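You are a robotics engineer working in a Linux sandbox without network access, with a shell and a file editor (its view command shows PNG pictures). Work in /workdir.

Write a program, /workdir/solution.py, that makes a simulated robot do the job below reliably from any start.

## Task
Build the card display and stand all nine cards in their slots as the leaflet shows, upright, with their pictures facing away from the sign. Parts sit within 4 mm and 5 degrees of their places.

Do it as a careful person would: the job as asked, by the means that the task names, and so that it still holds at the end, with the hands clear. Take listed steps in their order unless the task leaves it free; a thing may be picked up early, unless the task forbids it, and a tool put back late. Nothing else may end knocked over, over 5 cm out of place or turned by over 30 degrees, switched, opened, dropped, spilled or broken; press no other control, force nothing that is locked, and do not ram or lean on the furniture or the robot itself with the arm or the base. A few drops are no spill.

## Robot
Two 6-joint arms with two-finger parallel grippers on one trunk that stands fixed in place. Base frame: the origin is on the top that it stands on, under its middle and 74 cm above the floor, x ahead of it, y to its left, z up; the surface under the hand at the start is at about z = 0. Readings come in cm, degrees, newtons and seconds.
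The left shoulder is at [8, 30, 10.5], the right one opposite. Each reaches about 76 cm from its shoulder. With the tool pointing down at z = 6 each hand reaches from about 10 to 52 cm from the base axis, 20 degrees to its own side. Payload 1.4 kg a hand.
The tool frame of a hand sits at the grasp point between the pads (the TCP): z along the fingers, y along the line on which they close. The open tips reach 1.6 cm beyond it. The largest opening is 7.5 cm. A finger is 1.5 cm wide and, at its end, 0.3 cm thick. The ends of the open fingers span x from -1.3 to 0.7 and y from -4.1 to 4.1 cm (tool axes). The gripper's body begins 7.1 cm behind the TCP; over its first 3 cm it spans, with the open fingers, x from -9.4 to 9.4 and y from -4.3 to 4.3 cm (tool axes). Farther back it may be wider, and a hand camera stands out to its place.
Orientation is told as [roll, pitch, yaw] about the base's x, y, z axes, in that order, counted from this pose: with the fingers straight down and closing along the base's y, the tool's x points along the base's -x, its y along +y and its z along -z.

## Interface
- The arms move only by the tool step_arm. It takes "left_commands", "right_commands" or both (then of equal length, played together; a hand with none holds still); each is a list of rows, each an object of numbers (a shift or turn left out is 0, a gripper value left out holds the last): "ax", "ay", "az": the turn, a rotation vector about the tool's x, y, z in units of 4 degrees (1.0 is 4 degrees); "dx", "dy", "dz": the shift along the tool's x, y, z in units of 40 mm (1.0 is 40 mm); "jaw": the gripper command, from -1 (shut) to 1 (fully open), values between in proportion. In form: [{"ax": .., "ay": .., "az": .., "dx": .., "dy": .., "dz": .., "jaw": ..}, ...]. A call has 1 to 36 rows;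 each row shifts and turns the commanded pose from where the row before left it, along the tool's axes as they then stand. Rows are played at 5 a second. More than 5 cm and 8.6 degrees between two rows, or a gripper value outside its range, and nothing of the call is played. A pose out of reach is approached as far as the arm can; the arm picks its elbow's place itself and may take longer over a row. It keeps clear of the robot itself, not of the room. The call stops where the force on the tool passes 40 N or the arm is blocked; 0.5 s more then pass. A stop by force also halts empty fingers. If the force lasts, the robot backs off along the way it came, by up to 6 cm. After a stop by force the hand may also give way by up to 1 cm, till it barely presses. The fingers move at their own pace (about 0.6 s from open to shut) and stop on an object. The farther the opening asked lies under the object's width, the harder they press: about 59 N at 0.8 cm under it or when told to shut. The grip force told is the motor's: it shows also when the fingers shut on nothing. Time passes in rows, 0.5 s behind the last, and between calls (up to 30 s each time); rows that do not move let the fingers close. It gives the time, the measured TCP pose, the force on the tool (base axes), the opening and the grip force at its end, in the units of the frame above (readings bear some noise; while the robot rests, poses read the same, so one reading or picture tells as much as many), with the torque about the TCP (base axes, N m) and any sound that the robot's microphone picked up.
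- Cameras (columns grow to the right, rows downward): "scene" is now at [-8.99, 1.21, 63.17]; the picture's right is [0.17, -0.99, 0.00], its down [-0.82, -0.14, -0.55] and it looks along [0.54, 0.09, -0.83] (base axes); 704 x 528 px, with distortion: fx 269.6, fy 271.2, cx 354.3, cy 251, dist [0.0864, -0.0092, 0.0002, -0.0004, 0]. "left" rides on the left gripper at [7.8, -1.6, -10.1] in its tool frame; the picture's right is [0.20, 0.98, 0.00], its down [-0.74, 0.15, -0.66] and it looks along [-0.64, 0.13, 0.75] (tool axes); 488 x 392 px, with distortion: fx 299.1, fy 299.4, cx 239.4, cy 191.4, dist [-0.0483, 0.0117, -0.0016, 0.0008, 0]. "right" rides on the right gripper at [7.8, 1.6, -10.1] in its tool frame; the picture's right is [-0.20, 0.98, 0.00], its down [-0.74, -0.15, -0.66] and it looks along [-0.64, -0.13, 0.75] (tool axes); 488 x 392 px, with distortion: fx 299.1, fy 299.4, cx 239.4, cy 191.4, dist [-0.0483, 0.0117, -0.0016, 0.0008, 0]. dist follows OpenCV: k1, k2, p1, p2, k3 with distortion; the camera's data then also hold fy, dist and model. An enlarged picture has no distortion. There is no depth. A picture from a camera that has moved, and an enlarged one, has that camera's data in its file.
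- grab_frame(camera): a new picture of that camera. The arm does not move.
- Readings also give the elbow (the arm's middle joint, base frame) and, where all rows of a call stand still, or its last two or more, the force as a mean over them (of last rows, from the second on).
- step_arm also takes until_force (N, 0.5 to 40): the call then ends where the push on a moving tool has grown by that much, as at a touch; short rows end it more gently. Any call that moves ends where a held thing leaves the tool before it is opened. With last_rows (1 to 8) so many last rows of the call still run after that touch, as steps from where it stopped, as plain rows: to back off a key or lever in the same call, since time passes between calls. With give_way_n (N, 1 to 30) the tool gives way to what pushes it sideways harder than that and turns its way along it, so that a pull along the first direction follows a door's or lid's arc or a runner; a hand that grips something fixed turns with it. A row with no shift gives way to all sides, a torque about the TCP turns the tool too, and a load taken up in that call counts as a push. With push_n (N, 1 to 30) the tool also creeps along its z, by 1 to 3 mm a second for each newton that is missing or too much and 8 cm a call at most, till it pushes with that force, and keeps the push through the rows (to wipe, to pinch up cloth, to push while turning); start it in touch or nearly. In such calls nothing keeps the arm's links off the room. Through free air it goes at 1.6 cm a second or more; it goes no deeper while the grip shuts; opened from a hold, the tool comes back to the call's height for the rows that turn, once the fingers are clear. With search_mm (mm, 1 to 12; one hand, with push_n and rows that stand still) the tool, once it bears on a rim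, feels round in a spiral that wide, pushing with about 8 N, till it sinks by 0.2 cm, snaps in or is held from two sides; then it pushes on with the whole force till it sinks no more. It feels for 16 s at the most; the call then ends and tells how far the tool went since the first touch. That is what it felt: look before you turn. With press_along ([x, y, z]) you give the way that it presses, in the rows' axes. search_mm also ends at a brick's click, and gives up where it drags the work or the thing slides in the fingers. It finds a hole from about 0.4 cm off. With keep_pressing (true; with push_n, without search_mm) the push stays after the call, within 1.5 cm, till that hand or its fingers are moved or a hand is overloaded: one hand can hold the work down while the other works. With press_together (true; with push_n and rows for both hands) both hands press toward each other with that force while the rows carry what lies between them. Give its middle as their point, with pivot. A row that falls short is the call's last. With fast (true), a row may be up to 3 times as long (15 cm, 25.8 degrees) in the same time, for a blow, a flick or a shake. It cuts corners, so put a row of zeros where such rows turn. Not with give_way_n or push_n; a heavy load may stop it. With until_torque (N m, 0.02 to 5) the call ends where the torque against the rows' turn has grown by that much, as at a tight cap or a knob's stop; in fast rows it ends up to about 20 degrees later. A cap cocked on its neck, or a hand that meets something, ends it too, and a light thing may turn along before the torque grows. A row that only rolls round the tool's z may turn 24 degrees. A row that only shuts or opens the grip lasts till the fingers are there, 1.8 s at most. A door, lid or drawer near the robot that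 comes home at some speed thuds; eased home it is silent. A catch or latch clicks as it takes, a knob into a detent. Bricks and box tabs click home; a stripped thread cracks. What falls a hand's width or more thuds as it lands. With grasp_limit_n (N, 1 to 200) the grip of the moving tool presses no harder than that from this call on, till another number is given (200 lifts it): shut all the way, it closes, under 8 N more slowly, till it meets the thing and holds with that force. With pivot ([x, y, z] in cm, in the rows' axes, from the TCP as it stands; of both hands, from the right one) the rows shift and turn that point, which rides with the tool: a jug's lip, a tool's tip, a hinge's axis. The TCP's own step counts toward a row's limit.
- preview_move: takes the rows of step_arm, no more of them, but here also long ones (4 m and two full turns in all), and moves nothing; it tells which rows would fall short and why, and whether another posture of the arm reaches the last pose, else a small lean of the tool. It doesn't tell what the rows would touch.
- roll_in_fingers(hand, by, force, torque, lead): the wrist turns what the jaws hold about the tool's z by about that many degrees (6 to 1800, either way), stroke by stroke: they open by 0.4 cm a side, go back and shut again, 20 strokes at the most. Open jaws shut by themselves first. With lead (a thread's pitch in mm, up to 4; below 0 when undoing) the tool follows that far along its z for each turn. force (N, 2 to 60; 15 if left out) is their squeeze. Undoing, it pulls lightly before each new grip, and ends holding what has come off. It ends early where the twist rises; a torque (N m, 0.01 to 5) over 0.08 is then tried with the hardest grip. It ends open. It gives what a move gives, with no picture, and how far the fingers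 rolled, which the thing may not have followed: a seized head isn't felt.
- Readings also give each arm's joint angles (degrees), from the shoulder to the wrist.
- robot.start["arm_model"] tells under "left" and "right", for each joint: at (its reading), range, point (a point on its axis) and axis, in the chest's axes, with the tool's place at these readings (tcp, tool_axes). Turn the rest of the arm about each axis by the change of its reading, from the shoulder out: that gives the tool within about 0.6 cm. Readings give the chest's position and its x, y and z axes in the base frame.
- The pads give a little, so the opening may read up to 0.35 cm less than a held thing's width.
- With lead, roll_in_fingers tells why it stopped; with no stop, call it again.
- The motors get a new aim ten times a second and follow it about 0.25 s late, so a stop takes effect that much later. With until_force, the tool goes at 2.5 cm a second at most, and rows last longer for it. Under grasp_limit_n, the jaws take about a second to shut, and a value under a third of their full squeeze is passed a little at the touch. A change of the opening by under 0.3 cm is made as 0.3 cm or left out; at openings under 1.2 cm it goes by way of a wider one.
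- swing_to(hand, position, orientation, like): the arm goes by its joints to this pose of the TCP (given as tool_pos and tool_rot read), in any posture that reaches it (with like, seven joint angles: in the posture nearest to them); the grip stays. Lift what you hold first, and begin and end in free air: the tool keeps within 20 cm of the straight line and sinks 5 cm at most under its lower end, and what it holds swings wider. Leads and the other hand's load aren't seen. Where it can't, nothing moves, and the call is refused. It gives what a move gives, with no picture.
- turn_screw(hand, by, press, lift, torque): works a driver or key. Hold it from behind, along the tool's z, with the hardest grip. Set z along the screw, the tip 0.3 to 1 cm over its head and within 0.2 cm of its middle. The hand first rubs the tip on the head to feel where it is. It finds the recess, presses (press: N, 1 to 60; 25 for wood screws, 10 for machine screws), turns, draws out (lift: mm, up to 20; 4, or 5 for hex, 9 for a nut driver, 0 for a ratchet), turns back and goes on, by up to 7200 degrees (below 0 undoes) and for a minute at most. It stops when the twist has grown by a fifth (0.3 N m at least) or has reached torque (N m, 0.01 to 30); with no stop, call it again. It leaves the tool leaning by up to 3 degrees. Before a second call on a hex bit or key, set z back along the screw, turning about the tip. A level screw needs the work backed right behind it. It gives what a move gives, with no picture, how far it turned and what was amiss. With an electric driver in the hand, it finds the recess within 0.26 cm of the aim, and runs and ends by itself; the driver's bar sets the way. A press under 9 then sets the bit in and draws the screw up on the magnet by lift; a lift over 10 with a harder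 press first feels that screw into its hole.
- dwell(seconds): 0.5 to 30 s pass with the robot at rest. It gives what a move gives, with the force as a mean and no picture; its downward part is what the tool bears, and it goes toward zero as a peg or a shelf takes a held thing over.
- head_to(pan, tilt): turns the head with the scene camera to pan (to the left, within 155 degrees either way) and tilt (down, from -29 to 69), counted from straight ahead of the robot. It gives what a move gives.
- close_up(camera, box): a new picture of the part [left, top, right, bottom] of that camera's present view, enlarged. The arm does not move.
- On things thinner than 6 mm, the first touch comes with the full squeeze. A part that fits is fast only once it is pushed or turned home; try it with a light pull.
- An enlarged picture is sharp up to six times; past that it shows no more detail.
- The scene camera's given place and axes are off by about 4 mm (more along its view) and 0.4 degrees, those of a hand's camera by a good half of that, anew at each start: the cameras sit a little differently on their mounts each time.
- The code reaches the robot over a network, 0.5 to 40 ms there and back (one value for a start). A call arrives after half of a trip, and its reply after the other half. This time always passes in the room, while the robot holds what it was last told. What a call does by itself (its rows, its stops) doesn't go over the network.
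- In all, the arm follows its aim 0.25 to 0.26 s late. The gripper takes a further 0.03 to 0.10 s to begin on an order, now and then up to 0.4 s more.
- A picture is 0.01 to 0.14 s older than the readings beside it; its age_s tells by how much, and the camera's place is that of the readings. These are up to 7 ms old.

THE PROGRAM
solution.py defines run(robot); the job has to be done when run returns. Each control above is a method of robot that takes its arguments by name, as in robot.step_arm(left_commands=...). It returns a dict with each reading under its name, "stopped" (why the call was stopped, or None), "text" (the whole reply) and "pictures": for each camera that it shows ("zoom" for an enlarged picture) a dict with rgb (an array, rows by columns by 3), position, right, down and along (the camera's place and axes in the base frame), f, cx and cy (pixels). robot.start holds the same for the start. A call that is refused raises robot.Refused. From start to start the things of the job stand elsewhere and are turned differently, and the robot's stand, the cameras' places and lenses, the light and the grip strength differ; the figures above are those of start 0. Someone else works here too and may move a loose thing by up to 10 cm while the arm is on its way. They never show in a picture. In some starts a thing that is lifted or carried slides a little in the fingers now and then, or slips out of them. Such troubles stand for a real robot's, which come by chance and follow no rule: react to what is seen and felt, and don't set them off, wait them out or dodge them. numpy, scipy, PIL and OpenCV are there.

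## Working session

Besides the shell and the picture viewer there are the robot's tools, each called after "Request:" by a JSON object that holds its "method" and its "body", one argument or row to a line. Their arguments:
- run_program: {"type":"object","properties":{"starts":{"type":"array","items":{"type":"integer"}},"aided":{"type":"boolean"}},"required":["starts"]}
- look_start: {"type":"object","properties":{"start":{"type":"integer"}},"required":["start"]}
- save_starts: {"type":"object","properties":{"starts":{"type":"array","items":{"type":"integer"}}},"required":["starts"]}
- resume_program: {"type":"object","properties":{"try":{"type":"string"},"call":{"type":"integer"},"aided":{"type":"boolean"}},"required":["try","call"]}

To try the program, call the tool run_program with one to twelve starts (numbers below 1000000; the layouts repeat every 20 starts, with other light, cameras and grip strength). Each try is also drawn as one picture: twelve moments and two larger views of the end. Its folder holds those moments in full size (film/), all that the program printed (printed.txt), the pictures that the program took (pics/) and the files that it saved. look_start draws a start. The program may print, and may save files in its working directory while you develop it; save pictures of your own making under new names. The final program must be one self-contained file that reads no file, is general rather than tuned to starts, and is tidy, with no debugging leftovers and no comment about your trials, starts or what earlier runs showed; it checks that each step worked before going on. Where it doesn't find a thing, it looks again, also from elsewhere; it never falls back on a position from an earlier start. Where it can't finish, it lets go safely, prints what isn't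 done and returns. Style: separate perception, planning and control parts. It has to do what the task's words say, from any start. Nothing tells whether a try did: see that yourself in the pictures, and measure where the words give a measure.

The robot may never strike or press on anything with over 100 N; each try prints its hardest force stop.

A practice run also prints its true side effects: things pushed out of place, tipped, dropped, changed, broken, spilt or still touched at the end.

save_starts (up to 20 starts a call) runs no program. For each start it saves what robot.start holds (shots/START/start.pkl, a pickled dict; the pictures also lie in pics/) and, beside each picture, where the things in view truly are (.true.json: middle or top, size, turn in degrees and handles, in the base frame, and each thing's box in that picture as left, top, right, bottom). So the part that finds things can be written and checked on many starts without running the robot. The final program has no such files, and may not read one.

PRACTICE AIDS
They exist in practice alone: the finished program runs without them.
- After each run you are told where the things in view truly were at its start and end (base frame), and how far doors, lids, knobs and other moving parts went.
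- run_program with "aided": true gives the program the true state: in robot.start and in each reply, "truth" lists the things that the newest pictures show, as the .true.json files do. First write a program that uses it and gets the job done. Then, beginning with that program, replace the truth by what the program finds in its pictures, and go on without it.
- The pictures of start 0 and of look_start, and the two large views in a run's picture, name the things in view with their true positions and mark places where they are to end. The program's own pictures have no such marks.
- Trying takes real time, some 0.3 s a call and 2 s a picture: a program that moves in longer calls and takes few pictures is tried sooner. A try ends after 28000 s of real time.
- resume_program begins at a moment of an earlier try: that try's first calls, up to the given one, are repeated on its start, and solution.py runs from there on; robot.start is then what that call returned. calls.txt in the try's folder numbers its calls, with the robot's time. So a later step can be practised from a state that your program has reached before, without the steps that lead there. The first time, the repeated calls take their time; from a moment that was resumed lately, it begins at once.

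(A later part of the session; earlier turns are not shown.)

Request:
{"method": "run_program", "body": {
  "starts": [132,133,134,135,136,137,138,139,140,141,142,143]
}}

```text
start 132: the program ran to its end; ended at 2132 s after 1146 calls; force stops 0; side effects: none; picture: runs/061_start132/film.png
truly, at the start (base frame, cm): display base middle [46.7, -8.4, 2.5], turned 138.0 degrees; stepped side middle [23.1, 22.0, 6.2], turned 137.0 degrees; sign post middle [11.2, 8.7, 10.5], turned 137.0 degrees; stepped side middle [20.1, 24.8, 6.2], turned 137.0 degrees; sign post middle [11.3, 15.0, 10.5], turned 137.0 degrees; display sign middle [62.1, -22.9, 2.8], turned -136.0 degrees; card shelf middle [75.5, -36.7, 1.3], turned -136.0 degrees; red tree card middle [25.5, 15.0, 5.0], turned 137.0 degrees; blue star card middle [30.1, 7.0, 5.0], turned 137.0 degrees; yellow bauble card middle [18.1, 7.1, 5.0], turned 137.0 degrees; card shelf middle [70.9, -32.0, 1.3], turned -136.0 degrees; green heart card middle [37.5, 14.9, 5.0], turned 137.0 degrees; pink snowman card middle [29.2, 18.9, 5.0], turned 137.0 degrees; card shelf middle [66.3, -27.2, 1.3], turned -136.0 degrees; orange gift card middle [26.4, 3.0, 5.0], turned 137.0 degrees; teal snowflake card middle [21.8, 11.0, 5.0], turned 137.0 degrees
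truly, at the end (base frame, cm): display base middle [39.8, -13.7, 2.5], turned 55.0 degrees; stepped side middle [48.1, -4.8, 6.3], turned 55.0 degrees; sign post middle [38.5, -2.3, 12.2], turned 40.0 degrees; stepped side middle [34.3, -24.5, 6.3], turned 55.0 degrees; sign post middle [28.7, -16.3, 12.2], turned 26.0 degrees; display sign middle [33.6, -9.3, 21.9], turned 55.0 degrees; card shelf middle [37.5, -12.0, 10.8], turned -125.0 degrees; red tree card middle [40.8, -23.2, 8.7], turned 56.0 degrees; blue star card middle [45.0, -17.1, 8.7], turned 56.0 degrees; yellow bauble card middle [49.1, -11.3, 8.7], turned 55.0 degrees; card shelf middle [41.2, -14.6, 7.8], turned -125.0 degrees; green heart card middle [37.1, -20.5, 11.7], turned 56.0 degrees; pink snowman card middle [41.1, -14.7, 11.7], turned 55.0 degrees; purple wreath card middle [45.4, -8.6, 11.7], turned 56.0 degrees; card shelf middle [44.9, -17.2, 4.8], turned -125.0 degrees; orange gift card middle [33.4, -18.1, 14.7], turned 55.0 degrees
undone 0 []

start 133: the program ran to its end; ended at 2109 s after 1095 calls; force stops 0; side effects: none; picture: runs/061_start133/film.png
truly, at the start (base frame, cm): display base middle [46.1, -8.3, 2.5], turned -155.0 degrees; stepped side middle [24.2, 21.9, 6.2], turned 134.0 degrees; sign post middle [11.7, 9.2, 10.5], turned 134.0 degrees; stepped side middle [21.4, 24.7, 6.2], turned 134.0 degrees; sign post middle [12.1, 15.4, 10.5], turned 134.0 degrees; display sign middle [62.2, -22.3, 2.8], turned -140.0 degrees; card shelf middle [74.7, -36.9, 1.3], turned -140.0 degrees; red tree card middle [26.3, 14.7, 5.0], turned 134.0 degrees; blue star card middle [30.5, 6.5, 5.0], turned 134.0 degrees; yellow bauble card middle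 [18.5, 7.2, 5.0], turned 134.0 degrees; card shelf middle [70.4, -31.9, 1.3], turned -140.0 degrees; green heart card middle [38.2, 14.0, 5.0], turned 134.0 degrees; pink snowman card middle [30.2, 18.4, 5.0], turned 134.0 degrees; purple wreath card middle [34.3, 10.2, 5.0], turned 134.0 degrees; card shelf middle [66.1, -26.9, 1.3], turned -140.0 degrees; orange gift card middle [26.6, 2.7, 5.0], turned 134.0 degrees
truly, at the end (base frame, cm): display base middle [40.6, -14.4, 2.5], turned 56.0 degrees; stepped side middle [48.7, -5.3, 6.3], turned 56.0 degrees; sign post middle [39.0, -3.1, 12.2], turned 41.0 degrees; stepped side middle [35.4, -25.3, 6.3], turned 56.0 degrees; sign post middle [29.6, -17.2, 12.2], turned 101.0 degrees; display sign middle [34.3, -10.2, 21.9], turned 56.0 degrees; card shelf middle [38.3, -12.8, 10.8], turned -123.0 degrees; red tree card middle [41.9, -23.9, 8.7], turned 56.0 degrees; blue star card middle [45.9, -17.7, 8.7], turned 56.0 degrees; yellow bauble card middle [49.8, -11.8, 8.7], turned 57.0 degrees; card shelf middle [42.1, -15.3, 7.8], turned -123.0 degrees; green heart card middle [38.1, -21.4, 11.7], turned 57.0 degrees; pink snowman card middle [42.2, -15.2, 11.7], turned 57.0 degrees; purple wreath card middle [46.1, -9.2, 11.7], turned 56.0 degrees; card shelf middle [45.8, -17.8, 4.8], turned -124.0 degrees; orange gift card middle [34.3, -18.8, 14.7], turned 57.0 degrees
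undone 0 []

start 134: the program ran to its end; ended at 2048 s after 1083 calls; force stops 0; side effects: none; picture: runs/061_start134/film.png
truly, at the start (base frame, cm): display base middle [44.6, -7.1, 2.5], turned 138.0 degrees; stepped side middle [22.6, 22.3, 6.2], turned 135.0 degrees; sign post middle [10.3, 9.4, 10.5], turned 135.0 degrees; stepped side middle [19.7, 25.1, 6.2], turned 135.0 degrees; sign post middle [10.5, 15.6, 10.5], turned 135.0 degrees; display sign middle [60.8, -21.4, 2.8], turned -135.0 degrees; card shelf middle [74.5, -35.0, 1.3], turned -135.0 degrees; red tree card middle [24.7, 15.1, 5.0], turned 135.0 degrees; blue star card middle [29.1, 7.0, 5.0], turned 135.0 degrees; yellow bauble card middle [17.1, 7.5, 5.0], turned 135.0 degrees; card shelf middle [69.8, -30.3, 1.3], turned -135.0 degrees; green heart card middle [36.7, 14.6, 5.0], turned 135.0 degrees; pink snowman card middle [28.6, 18.9, 5.0], turned 135.0 degrees; purple wreath card middle [32.9, 10.8, 5.0], turned 135.0 degrees; card shelf middle [65.1, -25.7, 1.3], turned -135.0 degrees; orange gift card middle [25.2, 3.2, 5.0], turned 135.0 degrees
truly, at the end (base frame, cm): display base middle [40.9, -15.9, 2.5], turned 53.0 degrees; stepped side middle [35.0, -26.4, 6.3], turned 53.0 degrees; sign post middle [40.0, -4.5, 12.2], turned 96.0 degrees; stepped side middle [49.5, -7.3, 6.3], turned 53.0 degrees; sign post middle [29.6, -18.0, 12.2], turned -8.0 degrees; display sign middle [34.8, -11.2, 21.9], turned 53.0 degrees; card shelf middle [38.7, -14.1, 10.8], turned -127.0 degrees; red tree card middle [41.4, -25.5, 8.7], turned 53.0 degrees; yellow bauble card middle [50.3, -13.8, 8.7], turned 53.0 degrees; card shelf middle [42.2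, -16.9, 7.8], turned -127.0 degrees; green heart card middle [37.8, -22.6, 11.7], turned 53.0 degrees; pink snowman card middle [42.1, -17.0, 11.7], turned 53.0 degrees; purple wreath card middle [46.6, -11.2, 11.7], turned 53.0 degrees; card shelf middle [45.8, -19.6, 4.8], turned -127.0 degrees; orange gift card middle [34.4, -20.0, 14.7], turned 53.0 degrees; teal snowflake card middle [38.7, -14.0, 14.7], turned 53.0 degrees
undone 0 []

start 135: the program ran to its end; ended at 2250 s after 1116 calls; force stops 0; side effects: none; picture: runs/061_start135/film.png
truly, at the start (base frame, cm): display base middle [43.2, -10.4, 2.5], turned 127.0 degrees; stepped side middle [22.6, 22.3, 6.2], turned 135.0 degrees; sign post middle [10.3, 9.4, 10.5], turned 135.0 degrees; stepped side middle [19.7, 25.1, 6.2], turned 135.0 degrees; sign post middle [10.5, 15.6, 10.5], turned 135.0 degrees; display sign middle [61.4, -24.2, 2.8], turned -137.0 degrees; card shelf middle [74.5, -38.2, 1.3], turned -137.0 degrees; red tree card middle [24.7, 15.1, 5.0], turned 135.0 degrees; blue star card middle [29.1, 7.0, 5.0], turned 135.0 degrees; yellow bauble card middle [17.1, 7.5, 5.0], turned 135.0 degrees; card shelf middle [70.0, -33.4, 1.3], turned -137.0 degrees; green heart card middle [36.7, 14.6, 5.0], turned 135.0 degrees; pink snowman card middle [28.6, 18.9, 5.0], turned 135.0 degrees; purple wreath card middle [32.9, 10.8, 5.0], turned 135.0 degrees; card shelf middle [65.5, -28.6, 1.3], turned -137.0 degrees; orange gift card middle [25.2, 3.2, 5.0], turned 135.0 degrees
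truly, at the end (base frame, cm): display base middle [40.9, -16.1, 2.5], turned 52.0 degrees; stepped side middle [34.9, -26.6, 6.3], turned 52.0 degrees; sign post middle [40.2, -4.7, 12.2], turned 51.0 degrees; stepped side middle [49.7, -7.7, 6.3], turned 52.0 degrees; sign post middle [29.7, -18.1, 12.2], turned 80.0 degrees; display sign middle [34.9, -11.4, 21.9], turned 52.0 degrees; card shelf middle [38.8, -14.3, 10.8], turned -128.0 degrees; red tree card middle [41.3, -25.4, 8.7], turned 52.0 degrees; blue star card middle [46.0, -19.9, 8.7], turned 52.0 degrees; yellow bauble card middle [50.5, -14.2, 8.7], turned 52.0 degrees; card shelf middle [42.4, -17.1, 7.8], turned -128.0 degrees; green heart card middle [37.9, -22.8, 11.7], turned 51.0 degrees; pink snowman card middle [42.5, -17.1, 11.7], turned 52.0 degrees; purple wreath card middle [46.8, -11.2, 11.7], turned 52.0 degrees; card shelf middle [45.9, -19.9, 4.8], turned -128.0 degrees; orange gift card middle [34.1, -20.0, 14.7], turned 52.0 degrees
undone 0 []

start 136: the program ran to its end; ended at 2194 s after 1146 calls; force stops 0; side effects: none; picture: runs/061_start136/film.png
truly, at the start (base frame, cm): display base middle [41.9, -10.9, 2.5], turned 132.0 degrees; stepped side middle [22.6, 22.3, 6.2], turned 135.0 degrees; sign post middle [10.3, 9.4, 10.5], turned 135.0 degrees; stepped side middle [19.7, 25.1, 6.2], turned 135.0 degrees; sign post middle [10.5, 15.6, 10.5], turned 135.0 degrees; display sign middle [59.7, -22.9, 2.8], turned -133.0 degrees; card shelf middle [73.7, -36.0, 1.3], turned -133.0 degrees; red tree card middle [24.7, 15.1, 5.0], turned 135.0 degrees; blue star card middle [29.1, 7.0, 5.0], turned 135.0 degrees; yellow bauble card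 middle [17.1, 7.5, 5.0], turned 135.0 degrees; card shelf middle [68.8, -31.5, 1.3], turned -133.0 degrees; green heart card middle [36.7, 14.6, 5.0], turned 135.0 degrees; pink snowman card middle [28.6, 18.9, 5.0], turned 135.0 degrees; purple wreath card middle [32.9, 10.8, 5.0], turned 135.0 degrees; card shelf middle [64.0, -27.0, 1.3], turned -133.0 degrees; orange gift card middle [25.2, 3.2, 5.0], turned 135.0 degrees
truly, at the end (base frame, cm): display base middle [40.0, -13.2, 2.5], turned 59.0 degrees; stepped side middle [47.7, -3.8, 6.3], turned 59.0 degrees; sign post middle [37.9, -2.0, 12.2], turned 44.0 degrees; stepped side middle [35.3, -24.4, 6.3], turned 59.0 degrees; sign post middle [29.1, -16.5, 12.2], turned 0.0 degrees; display sign middle [33.4, -9.2, 21.9], turned 59.0 degrees; card shelf middle [37.7, -11.7, 10.8], turned -121.0 degrees; red tree card middle [41.7, -22.5, 8.7], turned 58.0 degrees; blue star card middle [45.5, -16.3, 8.7], turned 59.0 degrees; yellow bauble card middle [49.2, -10.1, 8.7], turned 59.0 degrees; card shelf middle [41.5, -14.1, 7.8], turned -121.0 degrees; green heart card middle [37.8, -20.4, 11.7], turned 59.0 degrees; pink snowman card middle [41.4, -13.9, 11.7], turned 59.0 degrees; purple wreath card middle [45.4, -7.8, 11.7], turned 59.0 degrees; card shelf middle [45.4, -16.4, 4.8], turned -121.0 degrees; orange gift card middle [34.0, -17.9, 14.7], turned 59.0 degrees
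undone 0 []

start 137: the program ran to its end; ended at 1955 s after 1012 calls; force stops 0; side effects: none; picture: runs/061_start137/film.png
truly, at the start (base frame, cm): display base middle [43.8, -11.6, 2.5], turned 134.0 degrees; stepped side middle [24.0, 21.7, 6.2], turned 132.0 degrees; sign post middle [11.1, 9.4, 10.5], turned 132.0 degrees; stepped side middle [21.3, 24.7, 6.2], turned 132.0 degrees; sign post middle [11.7, 15.6, 10.5], turned 132.0 degrees; display sign middle [59.5, -23.4, 2.8], turned -135.0 degrees; card shelf middle [73.1, -36.9, 1.3], turned -135.0 degrees; red tree card middle [25.8, 14.5, 5.0], turned 132.0 degrees; blue star card middle [29.8, 6.1, 5.0], turned 132.0 degrees; yellow bauble card middle [17.8, 7.2, 5.0], turned 132.0 degrees; card shelf middle [68.4, -32.3, 1.3], turned -135.0 degrees; green heart card middle [37.8, 13.4, 5.0], turned 132.0 degrees; pink snowman card middle [29.8, 18.1, 5.0], turned 132.0 degrees; purple wreath card middle [33.8, 9.8, 5.0], turned 132.0 degrees; card shelf middle [63.7, -27.6, 1.3], turned -135.0 degrees; orange gift card middle [25.8, 2.5, 5.0], turned 132.0 degrees
truly, at the end (base frame, cm): display base middle [40.1, -14.6, 2.5], turned 57.0 degrees; stepped side middle [48.1, -5.5, 6.3], turned 57.0 degrees; sign post middle [38.4, -3.3, 12.2], turned 55.0 degrees; stepped side middle [34.9, -25.5, 6.3], turned 57.0 degrees; sign post middle [29.0, -17.5, 12.2], turned -3.0 degrees; display sign middle [33.7, -10.3, 21.9], turned 57.0 degrees; card shelf middle [37.8, -13.0, 10.8], turned -123.0 degrees; red tree card middle [41.4, -24.1, 8.7], turned 57.0 degrees; blue star card middle [45.4, -17.9, 8.7], turned 57.0 degrees; yellow bauble card middle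 [49.3, -11.8, 8.7], turned 57.0 degrees; card shelf middle [41.5, -15.6, 7.8], turned -123.0 degrees; green heart card middle [37.6, -21.6, 11.7], turned 57.0 degrees; pink snowman card middle [41.6, -15.5, 11.7], turned 56.0 degrees; purple wreath card middle [45.6, -9.4, 11.7], turned 57.0 degrees; card shelf middle [45.3, -17.9, 4.8], turned -123.0 degrees; orange gift card middle [33.8, -19.1, 14.7], turned 57.0 degrees
undone 0 []

start 138: the program ran to its end; ended at 2048 s after 1052 calls; force stops 0; side effects: none; picture: runs/061_start138/film.png
truly, at the start (base frame, cm): display base middle [43.1, -11.7, 2.5], turned 133.0 degrees; stepped side middle [22.6, 22.3, 6.2], turned 135.0 degrees; sign post middle [10.3, 9.4, 10.5], turned 135.0 degrees; stepped side middle [19.7, 25.1, 6.2], turned 135.0 degrees; sign post middle [10.5, 15.6, 10.5], turned 135.0 degrees; display sign middle [60.9, -24.8, 2.8], turned -134.0 degrees; card shelf middle [74.6, -38.3, 1.3], turned -134.0 degrees; red tree card middle [24.7, 15.1, 5.0], turned 135.0 degrees; blue star card middle [29.1, 7.0, 5.0], turned 135.0 degrees; yellow bauble card middle [17.1, 7.5, 5.0], turned 135.0 degrees; card shelf middle [69.9, -33.7, 1.3], turned -134.0 degrees; green heart card middle [36.7, 14.6, 5.0], turned 135.0 degrees; pink snowman card middle [28.6, 18.9, 5.0], turned 135.0 degrees; purple wreath card middle [32.9, 10.8, 5.0], turned 135.0 degrees; card shelf middle [65.2, -29.1, 1.3], turned -134.0 degrees; orange gift card middle [25.2, 3.2, 5.0], turned 135.0 degrees
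truly, at the end (base frame, cm): display base middle [40.5, -15.9, 2.5], turned 54.0 degrees; stepped side middle [49.0, -7.2, 6.3], turned 54.0 degrees; sign post middle [39.4, -4.5, 12.2], turned 38.0 degrees; stepped side middle [34.9, -26.6, 6.3], turned 54.0 degrees; sign post middle [29.3, -18.3, 12.2], turned 87.0 degrees; display sign middle [34.3, -11.4, 21.9], turned 54.0 degrees; card shelf middle [38.3, -14.3, 10.8], turned -126.0 degrees; red tree card middle [41.4, -25.4, 8.7], turned 54.0 degrees; blue star card middle [45.6, -19.5, 8.7], turned 54.0 degrees; yellow bauble card middle [49.8, -13.6, 8.7], turned 54.0 degrees; card shelf middle [42.0, -16.9, 7.8], turned -126.0 degrees; green heart card middle [37.8, -22.7, 11.7], turned 54.0 degrees; pink snowman card middle [42.1, -16.8, 11.7], turned 54.0 degrees; purple wreath card middle [46.4, -10.9, 11.7], turned 54.0 degrees; card shelf middle [45.6, -19.5, 4.8], turned -126.0 degrees; orange gift card middle [34.0, -20.1, 14.7], turned 54.0 degrees
undone 0 []

start 139: the program ran to its end; ended at 1941 s after 1028 calls; force stops 0; side effects: none; picture: runs/061_start139/film.png
truly, at the start (base frame, cm): display base middle [46.3, -8.0, 2.5], turned 140.0 degrees; stepped side middle [22.6, 22.3, 6.2], turned 135.0 degrees; sign post middle [10.3, 9.4, 10.5], turned 135.0 degrees; stepped side middle [19.7, 25.1, 6.2], turned 135.0 degrees; sign post middle [10.5, 15.6, 10.5], turned 135.0 degrees; display sign middle [59.8, -23.7, 2.8], turned -135.0 degrees; card shelf middle [73.3, -37.3, 1.3], turned -135.0 degrees; red tree card middle [24.7, 15.1, 5.0], turned 135.0 degrees; blue star card middle [29.1, 7.0, 5.0], turned 135.0 degrees; yellow bauble card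 middle [17.1, 7.5, 5.0], turned 135.0 degrees; card shelf middle [68.7, -32.6, 1.3], turned -135.0 degrees; green heart card middle [36.7, 14.6, 5.0], turned 135.0 degrees; pink snowman card middle [28.6, 18.9, 5.0], turned 135.0 degrees; purple wreath card middle [32.9, 10.8, 5.0], turned 135.0 degrees; card shelf middle [64.0, -27.9, 1.3], turned -135.0 degrees; orange gift card middle [25.2, 3.2, 5.0], turned 135.0 degrees
truly, at the end (base frame, cm): display base middle [40.8, -14.8, 2.5], turned 55.0 degrees; stepped side middle [49.1, -5.9, 6.3], turned 55.0 degrees; sign post middle [39.4, -3.4, 12.2], turned 39.0 degrees; stepped side middle [35.4, -25.6, 6.3], turned 55.0 degrees; sign post middle [29.7, -17.4, 12.2], turned -4.0 degrees; display sign middle [34.5, -10.4, 21.9], turned 55.0 degrees; card shelf middle [38.6, -13.1, 10.8], turned -125.0 degrees; red tree card middle [41.8, -24.3, 8.7], turned 56.0 degrees; blue star card middle [46.0, -18.2, 8.7], turned 55.0 degrees; yellow bauble card middle [50.1, -12.2, 8.7], turned 55.0 degrees; card shelf middle [42.3, -15.7, 7.8], turned -125.0 degrees; green heart card middle [38.2, -21.6, 11.7], turned 56.0 degrees; pink snowman card middle [42.1, -15.5, 11.7], turned 55.0 degrees; purple wreath card middle [46.6, -9.8, 11.7], turned 56.0 degrees; card shelf middle [45.9, -18.3, 4.8], turned -125.0 degrees; orange gift card middle [34.4, -19.2, 14.7], turned 56.0 degrees
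undone 0 []

start 140: the program ran to its end; ended at 2564 s after 1412 calls; force stops 0; side effects: none; picture: runs/061_start140/film.png
truly, at the start (base frame, cm): display base middle [45.8, -7.0, 2.5], turned -123.0 degrees; stepped side middle [22.7, 22.2, 6.2], turned 135.0 degrees; sign post middle [10.5, 9.3, 10.5], turned 135.0 degrees; stepped side middle [19.9, 25.1, 6.2], turned 135.0 degrees; sign post middle [10.7, 15.6, 10.5], turned 135.0 degrees; display sign middle [61.2, -25.2, 2.8], turned -127.0 degrees; card shelf middle [76.5, -36.7, 1.3], turned -127.0 degrees; red tree card middle [24.9, 15.1, 5.0], turned 135.0 degrees; blue star card middle [29.3, 7.0, 5.0], turned 135.0 degrees; yellow bauble card middle [17.3, 7.4, 5.0], turned 135.0 degrees; card shelf middle [71.3, -32.8, 1.3], turned -127.0 degrees; green heart card middle [36.9, 14.7, 5.0], turned 135.0 degrees; pink snowman card middle [28.8, 18.9, 5.0], turned 135.0 degrees; purple wreath card middle [33.1, 10.8, 5.0], turned 135.0 degrees; card shelf middle [66.0, -28.8, 1.3], turned -127.0 degrees; orange gift card middle [25.5, 3.2, 5.0], turned 135.0 degrees
truly, at the end (base frame, cm): display base middle [41.5, -16.1, 2.5], turned 51.0 degrees; stepped side middle [50.4, -7.7, 6.3], turned 51.0 degrees; sign post middle [40.9, -4.7, 12.2], turned 37.0 degrees; stepped side middle [35.4, -26.5, 6.3], turned 51.0 degrees; sign post middle [30.3, -18.0, 12.2], turned 24.0 degrees; display sign middle [35.7, -11.3, 21.9], turned 51.0 degrees; card shelf middle [39.4, -14.3, 10.8], turned -129.0 degrees; red tree card middle [41.8, -25.6, 8.7], turned 52.0 degrees; blue star card middle [46.3, -19.7, 8.7], turned 51.0 degrees; yellow bauble card middle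 [50.8, -14.1, 8.7], turned 51.0 degrees; card shelf middle [42.9, -17.1, 7.8], turned -128.0 degrees; green heart card middle [38.4, -22.9, 11.7], turned 52.0 degrees; pink snowman card middle [43.0, -17.1, 11.7], turned 52.0 degrees; purple wreath card middle [47.4, -11.4, 11.7], turned 52.0 degrees; card shelf middle [46.4, -19.9, 4.8], turned -129.0 degrees; orange gift card middle [34.6, -19.8, 14.7], turned 51.0 degrees
undone 0 []

start 141: the program ran to its end; ended at 2178 s after 1183 calls; force stops 0; side effects: none; picture: runs/061_start141/film.png
truly, at the start (base frame, cm): display base middle [43.4, -8.4, 2.5], turned 133.0 degrees; stepped side middle [22.6, 22.3, 6.2], turned 135.0 degrees; sign post middle [10.3, 9.4, 10.5], turned 135.0 degrees; stepped side middle [19.7, 25.1, 6.2], turned 135.0 degrees; sign post middle [10.5, 15.6, 10.5], turned 135.0 degrees; display sign middle [61.3, -20.8, 2.8], turned -138.0 degrees; card shelf middle [74.3, -35.0, 1.3], turned -138.0 degrees; red tree card middle [24.7, 15.1, 5.0], turned 135.0 degrees; blue star card middle [29.1, 7.0, 5.0], turned 135.0 degrees; yellow bauble card middle [17.1, 7.5, 5.0], turned 135.0 degrees; card shelf middle [69.8, -30.1, 1.3], turned -138.0 degrees; green heart card middle [36.7, 14.6, 5.0], turned 135.0 degrees; pink snowman card middle [28.6, 18.9, 5.0], turned 135.0 degrees; purple wreath card middle [32.9, 10.8, 5.0], turned 135.0 degrees; card shelf middle [65.4, -25.2, 1.3], turned -138.0 degrees; orange gift card middle [25.2, 3.2, 5.0], turned 135.0 degrees
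truly, at the end (base frame, cm): display base middle [40.2, -14.4, 2.5], turned 54.0 degrees; stepped side middle [48.7, -5.8, 6.3], turned 54.0 degrees; sign post middle [39.1, -3.1, 12.2], turned 37.0 degrees; stepped side middle [34.5, -25.1, 6.3], turned 54.0 degrees; sign post middle [29.0, -16.7, 12.2], turned 21.0 degrees; display sign middle [34.1, -9.9, 21.9], turned 54.0 degrees; card shelf middle [38.1, -12.8, 10.8], turned -126.0 degrees; red tree card middle [40.8, -24.0, 8.7], turned 53.0 degrees; blue star card middle [45.3, -18.2, 8.7], turned 54.0 degrees; yellow bauble card middle [49.4, -12.3, 8.7], turned 53.0 degrees; card shelf middle [41.6, -15.4, 7.8], turned -127.0 degrees; green heart card middle [37.2, -21.3, 11.7], turned 54.0 degrees; purple wreath card middle [46.0, -9.5, 11.7], turned 53.0 degrees; card shelf middle [45.1, -18.1, 4.8], turned -126.0 degrees; orange gift card middle [33.8, -18.6, 14.7], turned 54.0 degrees; teal snowflake card middle [38.2, -12.7, 14.7], turned 54.0 degrees
undone 0 []

start 142: the program ran to its end; ended at 2557 s after 1359 calls; force stops 0; side effects: none; picture: runs/061_start142/film.png
truly, at the start (base frame, cm): display base middle [42.0, -10.4, 2.5], turned 139.0 degrees; stepped side middle [22.6, 22.3, 6.2], turned 135.0 degrees; sign post middle [10.3, 9.4, 10.5], turned 135.0 degrees; stepped side middle [19.7, 25.1, 6.2], turned 135.0 degrees; sign post middle [10.5, 15.6, 10.5], turned 135.0 degrees; display sign middle [61.3, -21.2, 2.8], turned -140.0 degrees; card shelf middle [73.7, -35.9, 1.3], turned -140.0 degrees; red tree card middle [24.7, 15.1, 5.0], turned 135.0 degrees; blue star card middle [29.1, 7.0, 5.0], turned 135.0 degrees; yellow bauble card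 middle [17.1, 7.5, 5.0], turned 135.0 degrees; card shelf middle [69.4, -30.8, 1.3], turned -140.0 degrees; green heart card middle [36.7, 14.6, 5.0], turned 135.0 degrees; pink snowman card middle [28.6, 18.9, 5.0], turned 135.0 degrees; purple wreath card middle [32.9, 10.8, 5.0], turned 135.0 degrees; card shelf middle [65.2, -25.8, 1.3], turned -140.0 degrees; orange gift card middle [25.2, 3.2, 5.0], turned 135.0 degrees
truly, at the end (base frame, cm): display base middle [40.0, -15.6, 2.5], turned 53.0 degrees; stepped side middle [48.6, -7.0, 6.3], turned 53.0 degrees; sign post middle [38.9, -4.2, 12.2], turned 97.0 degrees; stepped side middle [34.2, -26.2, 6.3], turned 53.0 degrees; sign post middle [28.8, -17.9, 12.2], turned 0.0 degrees; display sign middle [33.9, -11.0, 21.9], turned 53.0 degrees; card shelf middle [37.8, -13.9, 10.8], turned -127.0 degrees; red tree card middle [40.6, -25.1, 8.7], turned 53.0 degrees; blue star card middle [45.0, -19.3, 8.7], turned 53.0 degrees; yellow bauble card middle [49.4, -13.5, 8.7], turned 53.0 degrees; card shelf middle [41.5, -16.6, 7.8], turned -127.0 degrees; green heart card middle [37.2, -22.4, 11.7], turned 53.0 degrees; pink snowman card middle [41.6, -16.5, 11.7], turned 53.0 degrees; purple wreath card middle [46.0, -10.7, 11.7], turned 53.0 degrees; card shelf middle [45.0, -19.3, 4.8], turned -127.0 degrees; orange gift card middle [33.3, -19.5, 14.7], turned 53.0 degrees
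undone 0 []

start 143: the program ran to its end; ended at 2159 s after 1136 calls; force stops 0; side effects: none; picture: runs/061_start143/film.png
truly, at the start (base frame, cm): display base middle [43.7, -9.5, 2.5], turned 136.0 degrees; stepped side middle [22.2, 22.7, 6.2], turned 141.0 degrees; sign post middle [11.3, 8.7, 10.5], turned 141.0 degrees; stepped side middle [19.1, 25.3, 6.2], turned 141.0 degrees; sign post middle [10.9, 14.9, 10.5], turned 141.0 degrees; display sign middle [59.2, -23.2, 2.8], turned -131.0 degrees; card shelf middle [73.7, -35.9, 1.3], turned -131.0 degrees; red tree card middle [25.1, 15.9, 5.0], turned 141.0 degrees; blue star card middle [30.2, 8.2, 5.0], turned 141.0 degrees; yellow bauble card middle [18.3, 7.5, 5.0], turned 141.0 degrees; card shelf middle [68.7, -31.6, 1.3], turned -131.0 degrees; green heart card middle [37.1, 16.6, 5.0], turned 141.0 degrees; pink snowman card middle [28.5, 20.1, 5.0], turned 141.0 degrees; purple wreath card middle [33.7, 12.4, 5.0], turned 141.0 degrees; card shelf middle [63.7, -27.2, 1.3], turned -131.0 degrees; orange gift card middle [26.8, 4.0, 5.0], turned 141.0 degrees
truly, at the end (base frame, cm): display base middle [40.8, -16.0, 2.5], turned 53.0 degrees; stepped side middle [49.5, -7.5, 6.3], turned 53.0 degrees; sign post middle [39.9, -4.7, 12.2], turned 37.0 degrees; stepped side middle [35.0, -26.6, 6.3], turned 53.0 degrees; sign post middle [29.6, -18.2, 12.2], turned 23.0 degrees; display sign middle [34.7, -11.4, 21.9], turned 53.0 degrees; card shelf middle [38.6, -14.4, 10.8], turned -127.0 degrees; red tree card middle [41.6, -25.7, 8.7], turned 53.0 degrees; blue star card middle [45.8, -19.8, 8.7], turned 53.0 degrees; yellow bauble card middle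 [50.3, -14.0, 8.7], turned 53.0 degrees; card shelf middle [42.3, -17.1, 7.8], turned -127.0 degrees; green heart card middle [38.0, -22.8, 11.7], turned 53.0 degrees; pink snowman card middle [42.3, -17.1, 11.7], turned 53.0 degrees; purple wreath card middle [46.7, -11.2, 11.7], turned 53.0 degrees; card shelf middle [45.8, -19.8, 4.8], turned -127.0 degrees; orange gift card middle [34.3, -20.1, 14.7], turned 53.0 degrees
undone 0 []
```

```bash
cd /workdir; grep -E "TROUBLE|!!|^found|reseat|straighten" runs/061_start*/log.txt | cut -c10-150; cd dev; python3 t98.py 061
```

```text
start132/log.txt:straighten yellow card ('right', array([0. , 0. , 8.3]), array([ 0.41,  0.  , -0.91]))
start132/log.txt:straighten pink card ('right', array([0. , 0. , 8.3]), array([ 0.41,  0.  , -0.91]))
start132/log.txt:straighten black card ('right', array([0.  , 0.04, 8.3 ]), array([ 0.5 ,  0.18, -0.85]))
start133/log.txt:TROUBLE Astray the side is not where it should be
start133/log.txt:TROUBLE Astray the purple card is not where it should be
start133/log.txt:straighten green card ('right', array([0. , 0. , 8.3]), array([ 0.31,  0.  , -0.95]))
start134/log.txt:straighten red card ('right', array([0. , 0. , 8.3]), array([ 0.31,  0.  , -0.95]))
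start134/log.txt:straighten green card ('right', array([0. , 0. , 8.3]), array([ 0.41,  0.  , -0.91]))
start134/log.txt:straighten pink card ('right', array([0. , 0. , 8.3]), array([ 0.41,  0.  , -0.91]))
start134/log.txt:straighten purple card ('right', array([0. , 0. , 8.3]), array([ 0.5 ,  0.  , -0.87]))
start134/log.txt:straighten orange card ('right', array([-1.2 ,  0.02,  8.3 ]), array([ 0.74,  0.07, -0.67]))
start135/log.txt:TROUBLE Trouble things do not stay where they are
start135/log.txt:TROUBLE Trouble the black card cannot be reached with this grip
start135/log.txt:straighten purple card ('right', array([0. , 0. , 8.3]), array([ 0.5 ,  0.  , -0.87]))
start136/log.txt:TROUBLE Trouble the black card cannot be reached with this grip
start136/log.txt:straighten blue card ('right', array([0. , 0. , 8.3]), array([ 0.41,  0.  , -0.91]))
start136/log.txt:straighten yellow card ('right', array([0. , 0. , 8.3]), array([ 0.41,  0.  , -0.91]))
start136/log.txt:straighten purple card ('right', array([0. , 0. , 8.3]), array([ 0.5 ,  0.  , -0.87]))
start137/log.txt:TROUBLE Trouble something is in the way at the shelf
start137/log.txt:straighten red card ('right', array([0. , 0. , 8.3]), array([ 0.31,  0.  , -0.95]))
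start137/log.txt:straighten green card ('right', array([0. , 0. , 8.3]), array([ 0.41,  0.  , -0.91]))
start137/log.txt:straighten black card ('right', array([0.  , 0.02, 8.3 ]), array([ 0.5 ,  0.09, -0.86]))
start138/log.txt:TROUBLE Astray the blue card is not where it should be
start138/log.txt:TROUBLE Astray the blue card is not where it should be
start138/log.txt:straighten red card ('right', array([0. , 0. , 8.3]), array([ 0.31,  0.  , -0.95]))
start138/log.txt:straighten blue card ('right', array([0. , 0. , 8.3]), array([ 0.67,  0.  , -0.74]))
start138/log.txt:straighten purple card ('right', array([0. , 0. , 8.3]), array([ 0.41,  0.  , -0.91]))
start138/log.txt:straighten teal card ('right', array([0.  , 0.04, 8.3 ]), array([ 0.5 ,  0.18, -0.85]))
start139/log.txt:!! stopped [-13.29  47.3   48.75  45.79  59.57 -51.  ] []
start139/log.txt:TROUBLE Stopped the right arm was stopped: stopped in row 13 (right hand): the arm was blocked (forearm on something outside
start139/log.txt:TROUBLE Astray the sign is not where it should be
start139/log.txt:straighten yellow card ('right', array([0. , 0. , 8.3]), array([ 0.5 ,  0.  , -0.87]))
start140/log.txt:straighten blue card ('right', array([0. , 0. , 8.3]), array([ 0.41,  0.  , -0.91]))
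start140/log.txt:straighten yellow card ('right', array([0. , 0. , 8.3]), array([ 0.5 ,  0.  , -0.87]))
start140/log.txt:straighten green card ('right', array([0. , 0. , 8.3]), array([ 0.41,  0.  , -0.91]))
start140/log.txt:straighten pink card ('right', array([0. , 0. , 8.3]), array([ 0.41,  0.  , -0.91]))
start140/log.txt:straighten pink card ('right', array([0. , 0. , 8.3]), array([ 0.41,  0.  , -0.91]))
start140/log.txt:straighten blue card ('right', array([0. , 0. , 8.3]), array([ 0.31,  0.  , -0.95]))
start140/log.txt:straighten blue card ('right', array([0. , 0. , 8.3]), array([ 0.31,  0.  , -0.95]))
start141/log.txt:TROUBLE Astray the orange card is not where it should be
start141/log.txt:TROUBLE Astray the orange card is not where it should be
start141/log.txt:straighten blue card ('right', array([0. , 0. , 8.3]), array([ 0.41,  0.  , -0.91]))
start141/log.txt:straighten pink card ('right', array([0. , 0. , 8.3]), array([ 0.41,  0.  , -0.91]))
start141/log.txt:straighten orange card ('right', array([0.  , 0.04, 8.3 ]), array([ 0.81,  0.12, -0.57]))
start141/log.txt:straighten teal card ('right', array([0.  , 0.04, 8.3 ]), array([ 0.5 ,  0.18, -0.85]))
start141/log.txt:straighten orange card ('right', array([0.  , 0.04, 8.3 ]), array([ 0.81,  0.12, -0.57]))
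start141/log.txt:straighten teal card ('right', array([0.  , 0.04, 8.3 ]), array([ 0.5 ,  0.18, -0.85]))
start142/log.txt:straighten yellow card ('right', array([0. , 0. , 8.3]), array([ 0.41,  0.  , -0.91]))
start142/log.txt:straighten green card ('right', array([0. , 0. , 8.3]), array([ 0.41,  0.  , -0.91]))
start142/log.txt:straighten pink card ('right', array([0. , 0. , 8.3]), array([ 0.41,  0.  , -0.91]))
start142/log.txt:straighten purple card ('right', array([0. , 0. , 8.3]), array([ 0.41,  0.  , -0.91]))
start142/log.txt:straighten orange card ('right', array([-1.2 ,  0.02,  8.3 ]), array([ 0.74,  0.07, -0.67]))
start142/log.txt:straighten orange card ('right', array([0.  , 0.02, 8.3 ]), array([ 0.74,  0.07, -0.67]))
start142/log.txt:straighten orange card ('right', array([-1.2 ,  0.02,  8.3 ]), array([ 0.74,  0.07, -0.67]))
start142/log.txt:straighten orange card ('right', array([0.  , 0.02, 8.3 ]), array([ 0.74,  0.07, -0.67]))
start142/log.txt:straighten orange card ('right', array([-1.2 ,  0.02,  8.3 ]), array([ 0.74,  0.07, -0.67]))
start142/log.txt:straighten orange card ('right', array([0.  , 0.02, 8.3 ]), array([ 0.74,  0.07, -0.67]))
start143/log.txt:straighten red card ('right', array([0. , 0. , 8.3]), array([ 0.31,  0.  , -0.95]))
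start143/log.txt:straighten yellow card ('right', array([0. , 0. , 8.3]), array([ 0.5 ,  0.  , -0.87]))
start143/log.txt:straighten yellow card ('right', array([0. , 0. , 8.3]), array([ 0.5 ,  0.  , -0.87]))
start143/log.txt:straighten green card ('right', array([0. , 0. , 8.3]), array([ 0.41,  0.  , -0.91]))
start143/log.txt:straighten pink card ('right', array([0. , 0. , 8.3]), array([ 0.41,  0.  , -0.91]))
start143/log.txt:straighten purple card ('right', array([0. , 0. , 8.3]), array([ 0.5 ,  0.  , -0.87]))
061_start132 straighten 3 reseat 0 teal 0.14(?) pink 0.13(?) right 0.12(?)
061_start133 straighten 1 reseat 0 pink 0.21(?) teal 0.21(?) orange 0.12(?)
061_start134 straighten 5 reseat 0 black 0.23(?) teal 0.19(?) orange 0.19(?)
061_start135 straighten 1 reseat 0 red 0.24(?) teal 0.19(?) pink 0.19(?)
061_start136 straighten 3 reseat 0 orange 0.21(?) teal 0.19(?) pink 0.18(?)
061_start137 straighten 3 reseat 0 black 0.17(?) blue 0.14(?) teal 0.14(?)
061_start138 straighten 4 reseat 0 pink 0.20(?) green 0.19(?) red 0.14(?)
061_start139 straighten 1 reseat 0 pink 0.28(?) black 0.17(?) purple 0.17(?)
061_start140 straighten 7 reseat 0 yellow 0.25(?) orange 0.24(?) blue 0.23(?)
061_start141 straighten 6 reseat 0 teal 0.23(?) orange 0.23(?) black 0.22(?)
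061_start142 straighten 10 reseat 0 orange 0.29(?) purple 0.20(?) pink 0.19(?)
061_start143 straighten 6 reseat 0 red 0.25(?) green 0.18(?) orange 0.11(?)
```

View /workdir/runs/061_start140/film.png

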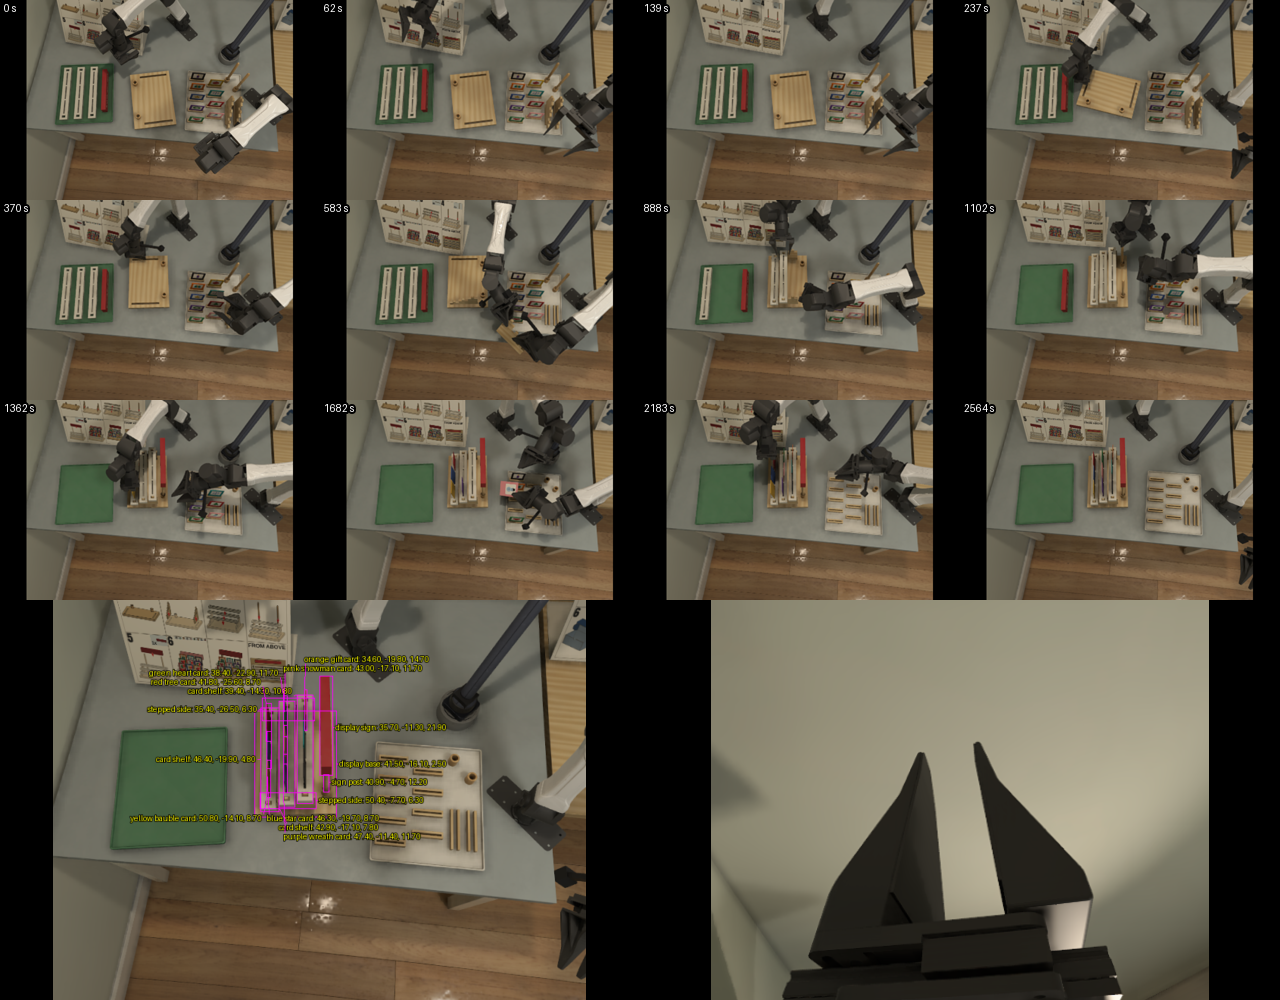

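```bash
cd /workdir; grep -B8 -A14 '!! stopped' runs/061_start139/log.txt | cut -c1-330; echo; grep -B8 -A6 'something is in the way' runs/061_start137/log.txt | cut -c1-200; echo; grep -E "sits orange|straighten orange|push " runs/061_start142/log.txt | tail -42 | cut -c1-120
```

```text
    doubt 0.87
  sits front shelf 0.95 [-0.01  0.04  0.  ] [-0.15 -0.   -0.06]
> fill t=58
plan middle shelf -3.09 [('right', array([-3.5 ,  0.  ,  2.25]), array([ 0.67,  0.  , -0.74]))]
> take t=58
  [319] look right z1.0 shelf 143/0.94 shelf 165/0.96 sign 78/0.66
    doubt 0.31
  approach right shelf way 20 moved [ 0.01 -0.02 -0.  ] match 0.9440559440559441
!! stopped [-13.29  47.3   48.75  45.79  59.57 -51.  ] []
TROUBLE Stopped the right arm was stopped: stopped in row 13 (right hand): the arm was blocked (forearm on something outside); the commanded pose is now the measured one
> fill t=58
plan middle shelf -4.97 [('right', array([-7.  ,  0.  ,  2.25]), array([ 0.59,  0.  , -0.81]))]
rake 443 gap 0.44 slack 15.0 behind 0.75 swing 22 [-0.47  0.49 -0.73]
    way 2.8 8
  [325] look right z1.0 shelf 9/0.02X shelf 156/0.90
    doubt 0.45
  approach right shelf way 20 moved [-0.    0.02  0.01] match None
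  tracked shelf 0.34 0.27 -> 0.96 0.69 [-0.03 -0.19  0.  ]
  [332] look right z1.0 shelf 203/0.96 shelf 112/0.99 sign 63/0.91
  raked [  68.67  -32.82 -135.  ] [  67.39  -30.73 -153.13] [  67.43  -31.01 -156.  ]
plan middle shelf -2.32 [('right', array([-7.  ,  0.  ,  2.25]), array([ 0.5 ,  0.  , -0.87]))]
> take t=60
  [334] look right z1.0 shelf 152/0.96 shelf 182/0.95 sign 97/0.75

    doubt 0.85
  sits middle shelf 0.90 [-0.1  -0.02  0.01] [-0.11  0.08  0.  ]
> fill t=61
plan back shelf -inf []
rake 191 gap 0.58 slack 15.0 behind 1.05 swing 31 [-0.38  0.66 -0.64]
  [320] look right z1.0 shelf 33/1.00
    doubt 0.60
  approach right shelf way 19 moved [-0.   -0.01  0.  ] match 1.0
TROUBLE Trouble something is in the way at the shelf
> fill t=62
plan back shelf -inf []
rake 188 gap 0.60 slack 15.0 behind 1.05 swing 31 [-0.26  0.71 -0.65]
  [327] look right z1.0 
    doubt 1.04
  approach right shelf way 20 moved [ 0. -0. -0.] match None

  sits orange card 0.84 [0.19 0.3  0.  ] [-1.97  0.14 -0.25]
straighten orange card ('right', array([-1.2 ,  0.02,  8.3 ]), array([ 0.74,  0.07, -0.67]))
   push -1.0 left 0.43 aim -0.31 z -0.13 0.93
   push -1.0 left 0.26 aim -0.16 z -0.10 0.93
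   push -1.0 left 0.15 aim -0.01 z -0.03 0.93
   push -1.0 left -0.26 aim 0.14 z 0.00 0.93
  sits orange card 0.95 [ 0.12 -0.23  0.  ] [ 4.78 -0.08 -0.28]
straighten orange card ('right', array([0.  , 0.02, 8.3 ]), array([ 0.74,  0.07, -0.67]))
   push 1.0 left 0.32 aim -0.43 z 0.24 0.87
   push 1.0 left 0.13 aim -0.28 z 0.32 0.87
   push 1.0 left -0.01 aim -0.13 z 0.41 0.87
  sits orange card 0.92 [0.16 0.24 0.  ] [-1.84  0.1  -0.35]
  sits orange card 0.91 [0.16 0.25 0.  ] [-1.79  0.04 -0.35]
straighten orange card ('right', array([-1.2 ,  0.02,  8.3 ]), array([ 0.74,  0.07, -0.67]))
   push -1.0 left 0.39 aim -0.31 z 0.19 0.93
   push -1.0 left 0.28 aim -0.16 z 0.09 0.93
   push -1.0 left 0.03 aim -0.01 z -0.22 0.93
   push -1.0 left 0.02 aim 0.07 z 0.12 0.93
   push -1.0 left -0.07 aim 0.15 z 0.07 0.93
  sits orange card 0.95 [ 0.12 -0.38  0.  ] [ 6.33  0.08 -0.21]
straighten orange card ('right', array([0.  , 0.02, 8.3 ]), array([ 0.74,  0.07, -0.67]))
   push 1.0 left 0.31 aim -0.43 z 0.31 0.87
   push 1.0 left 0.17 aim -0.28 z 0.26 0.87
   push 1.0 left 0.05 aim -0.13 z 0.38 0.87
   push 1.0 left 0.01 aim -0.03 z 0.28 0.87
   push 1.0 left -0.20 aim 0.05 z 0.32 0.87
  sits orange card 0.89 [0.12 0.29 0.01] [-2.15  0.55 -0.47]
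  sits orange card 0.99 [0.14 0.29 0.  ] [-2.07 -0.05 -0.29]
straighten orange card ('right', array([-1.2 ,  0.02,  8.3 ]), array([ 0.74,  0.07, -0.67]))
   push -1.0 left 0.34 aim -0.31 z -0.01 0.93
   push -1.0 left 0.20 aim -0.16 z 0.05 0.93
   push -1.0 left 0.10 aim -0.01 z -0.08 0.93
   push -1.0 left -0.12 aim 0.13 z -0.04 0.93
  sits orange card 0.98 [ 0.13 -0.38  0.  ] [ 6.34  0.11 -0.43]
straighten orange card ('right', array([0.  , 0.02, 8.3 ]), array([ 0.74,  0.07, -0.67]))
   push 1.0 left 0.37 aim -0.43 z 0.22 1.02
   push 1.0 left 0.16 aim -0.28 z 0.27 1.02
   push 1.0 left 0.04 aim -0.13 z 0.34 1.02
   push 1.0 left -0.05 aim -0.05 z 0.29 1.02
  sits orange card 0.98 [0.15 0.23 0.  ] [-1.47  0.1  -0.31]
  sits orange card 0.91 [0.16 0.24 0.  ] [-1.39  0.05 -0.34]
  sits orange card 0.91 [0.16 0.24 0.  ] [-1.38  0.05 -0.35]
```

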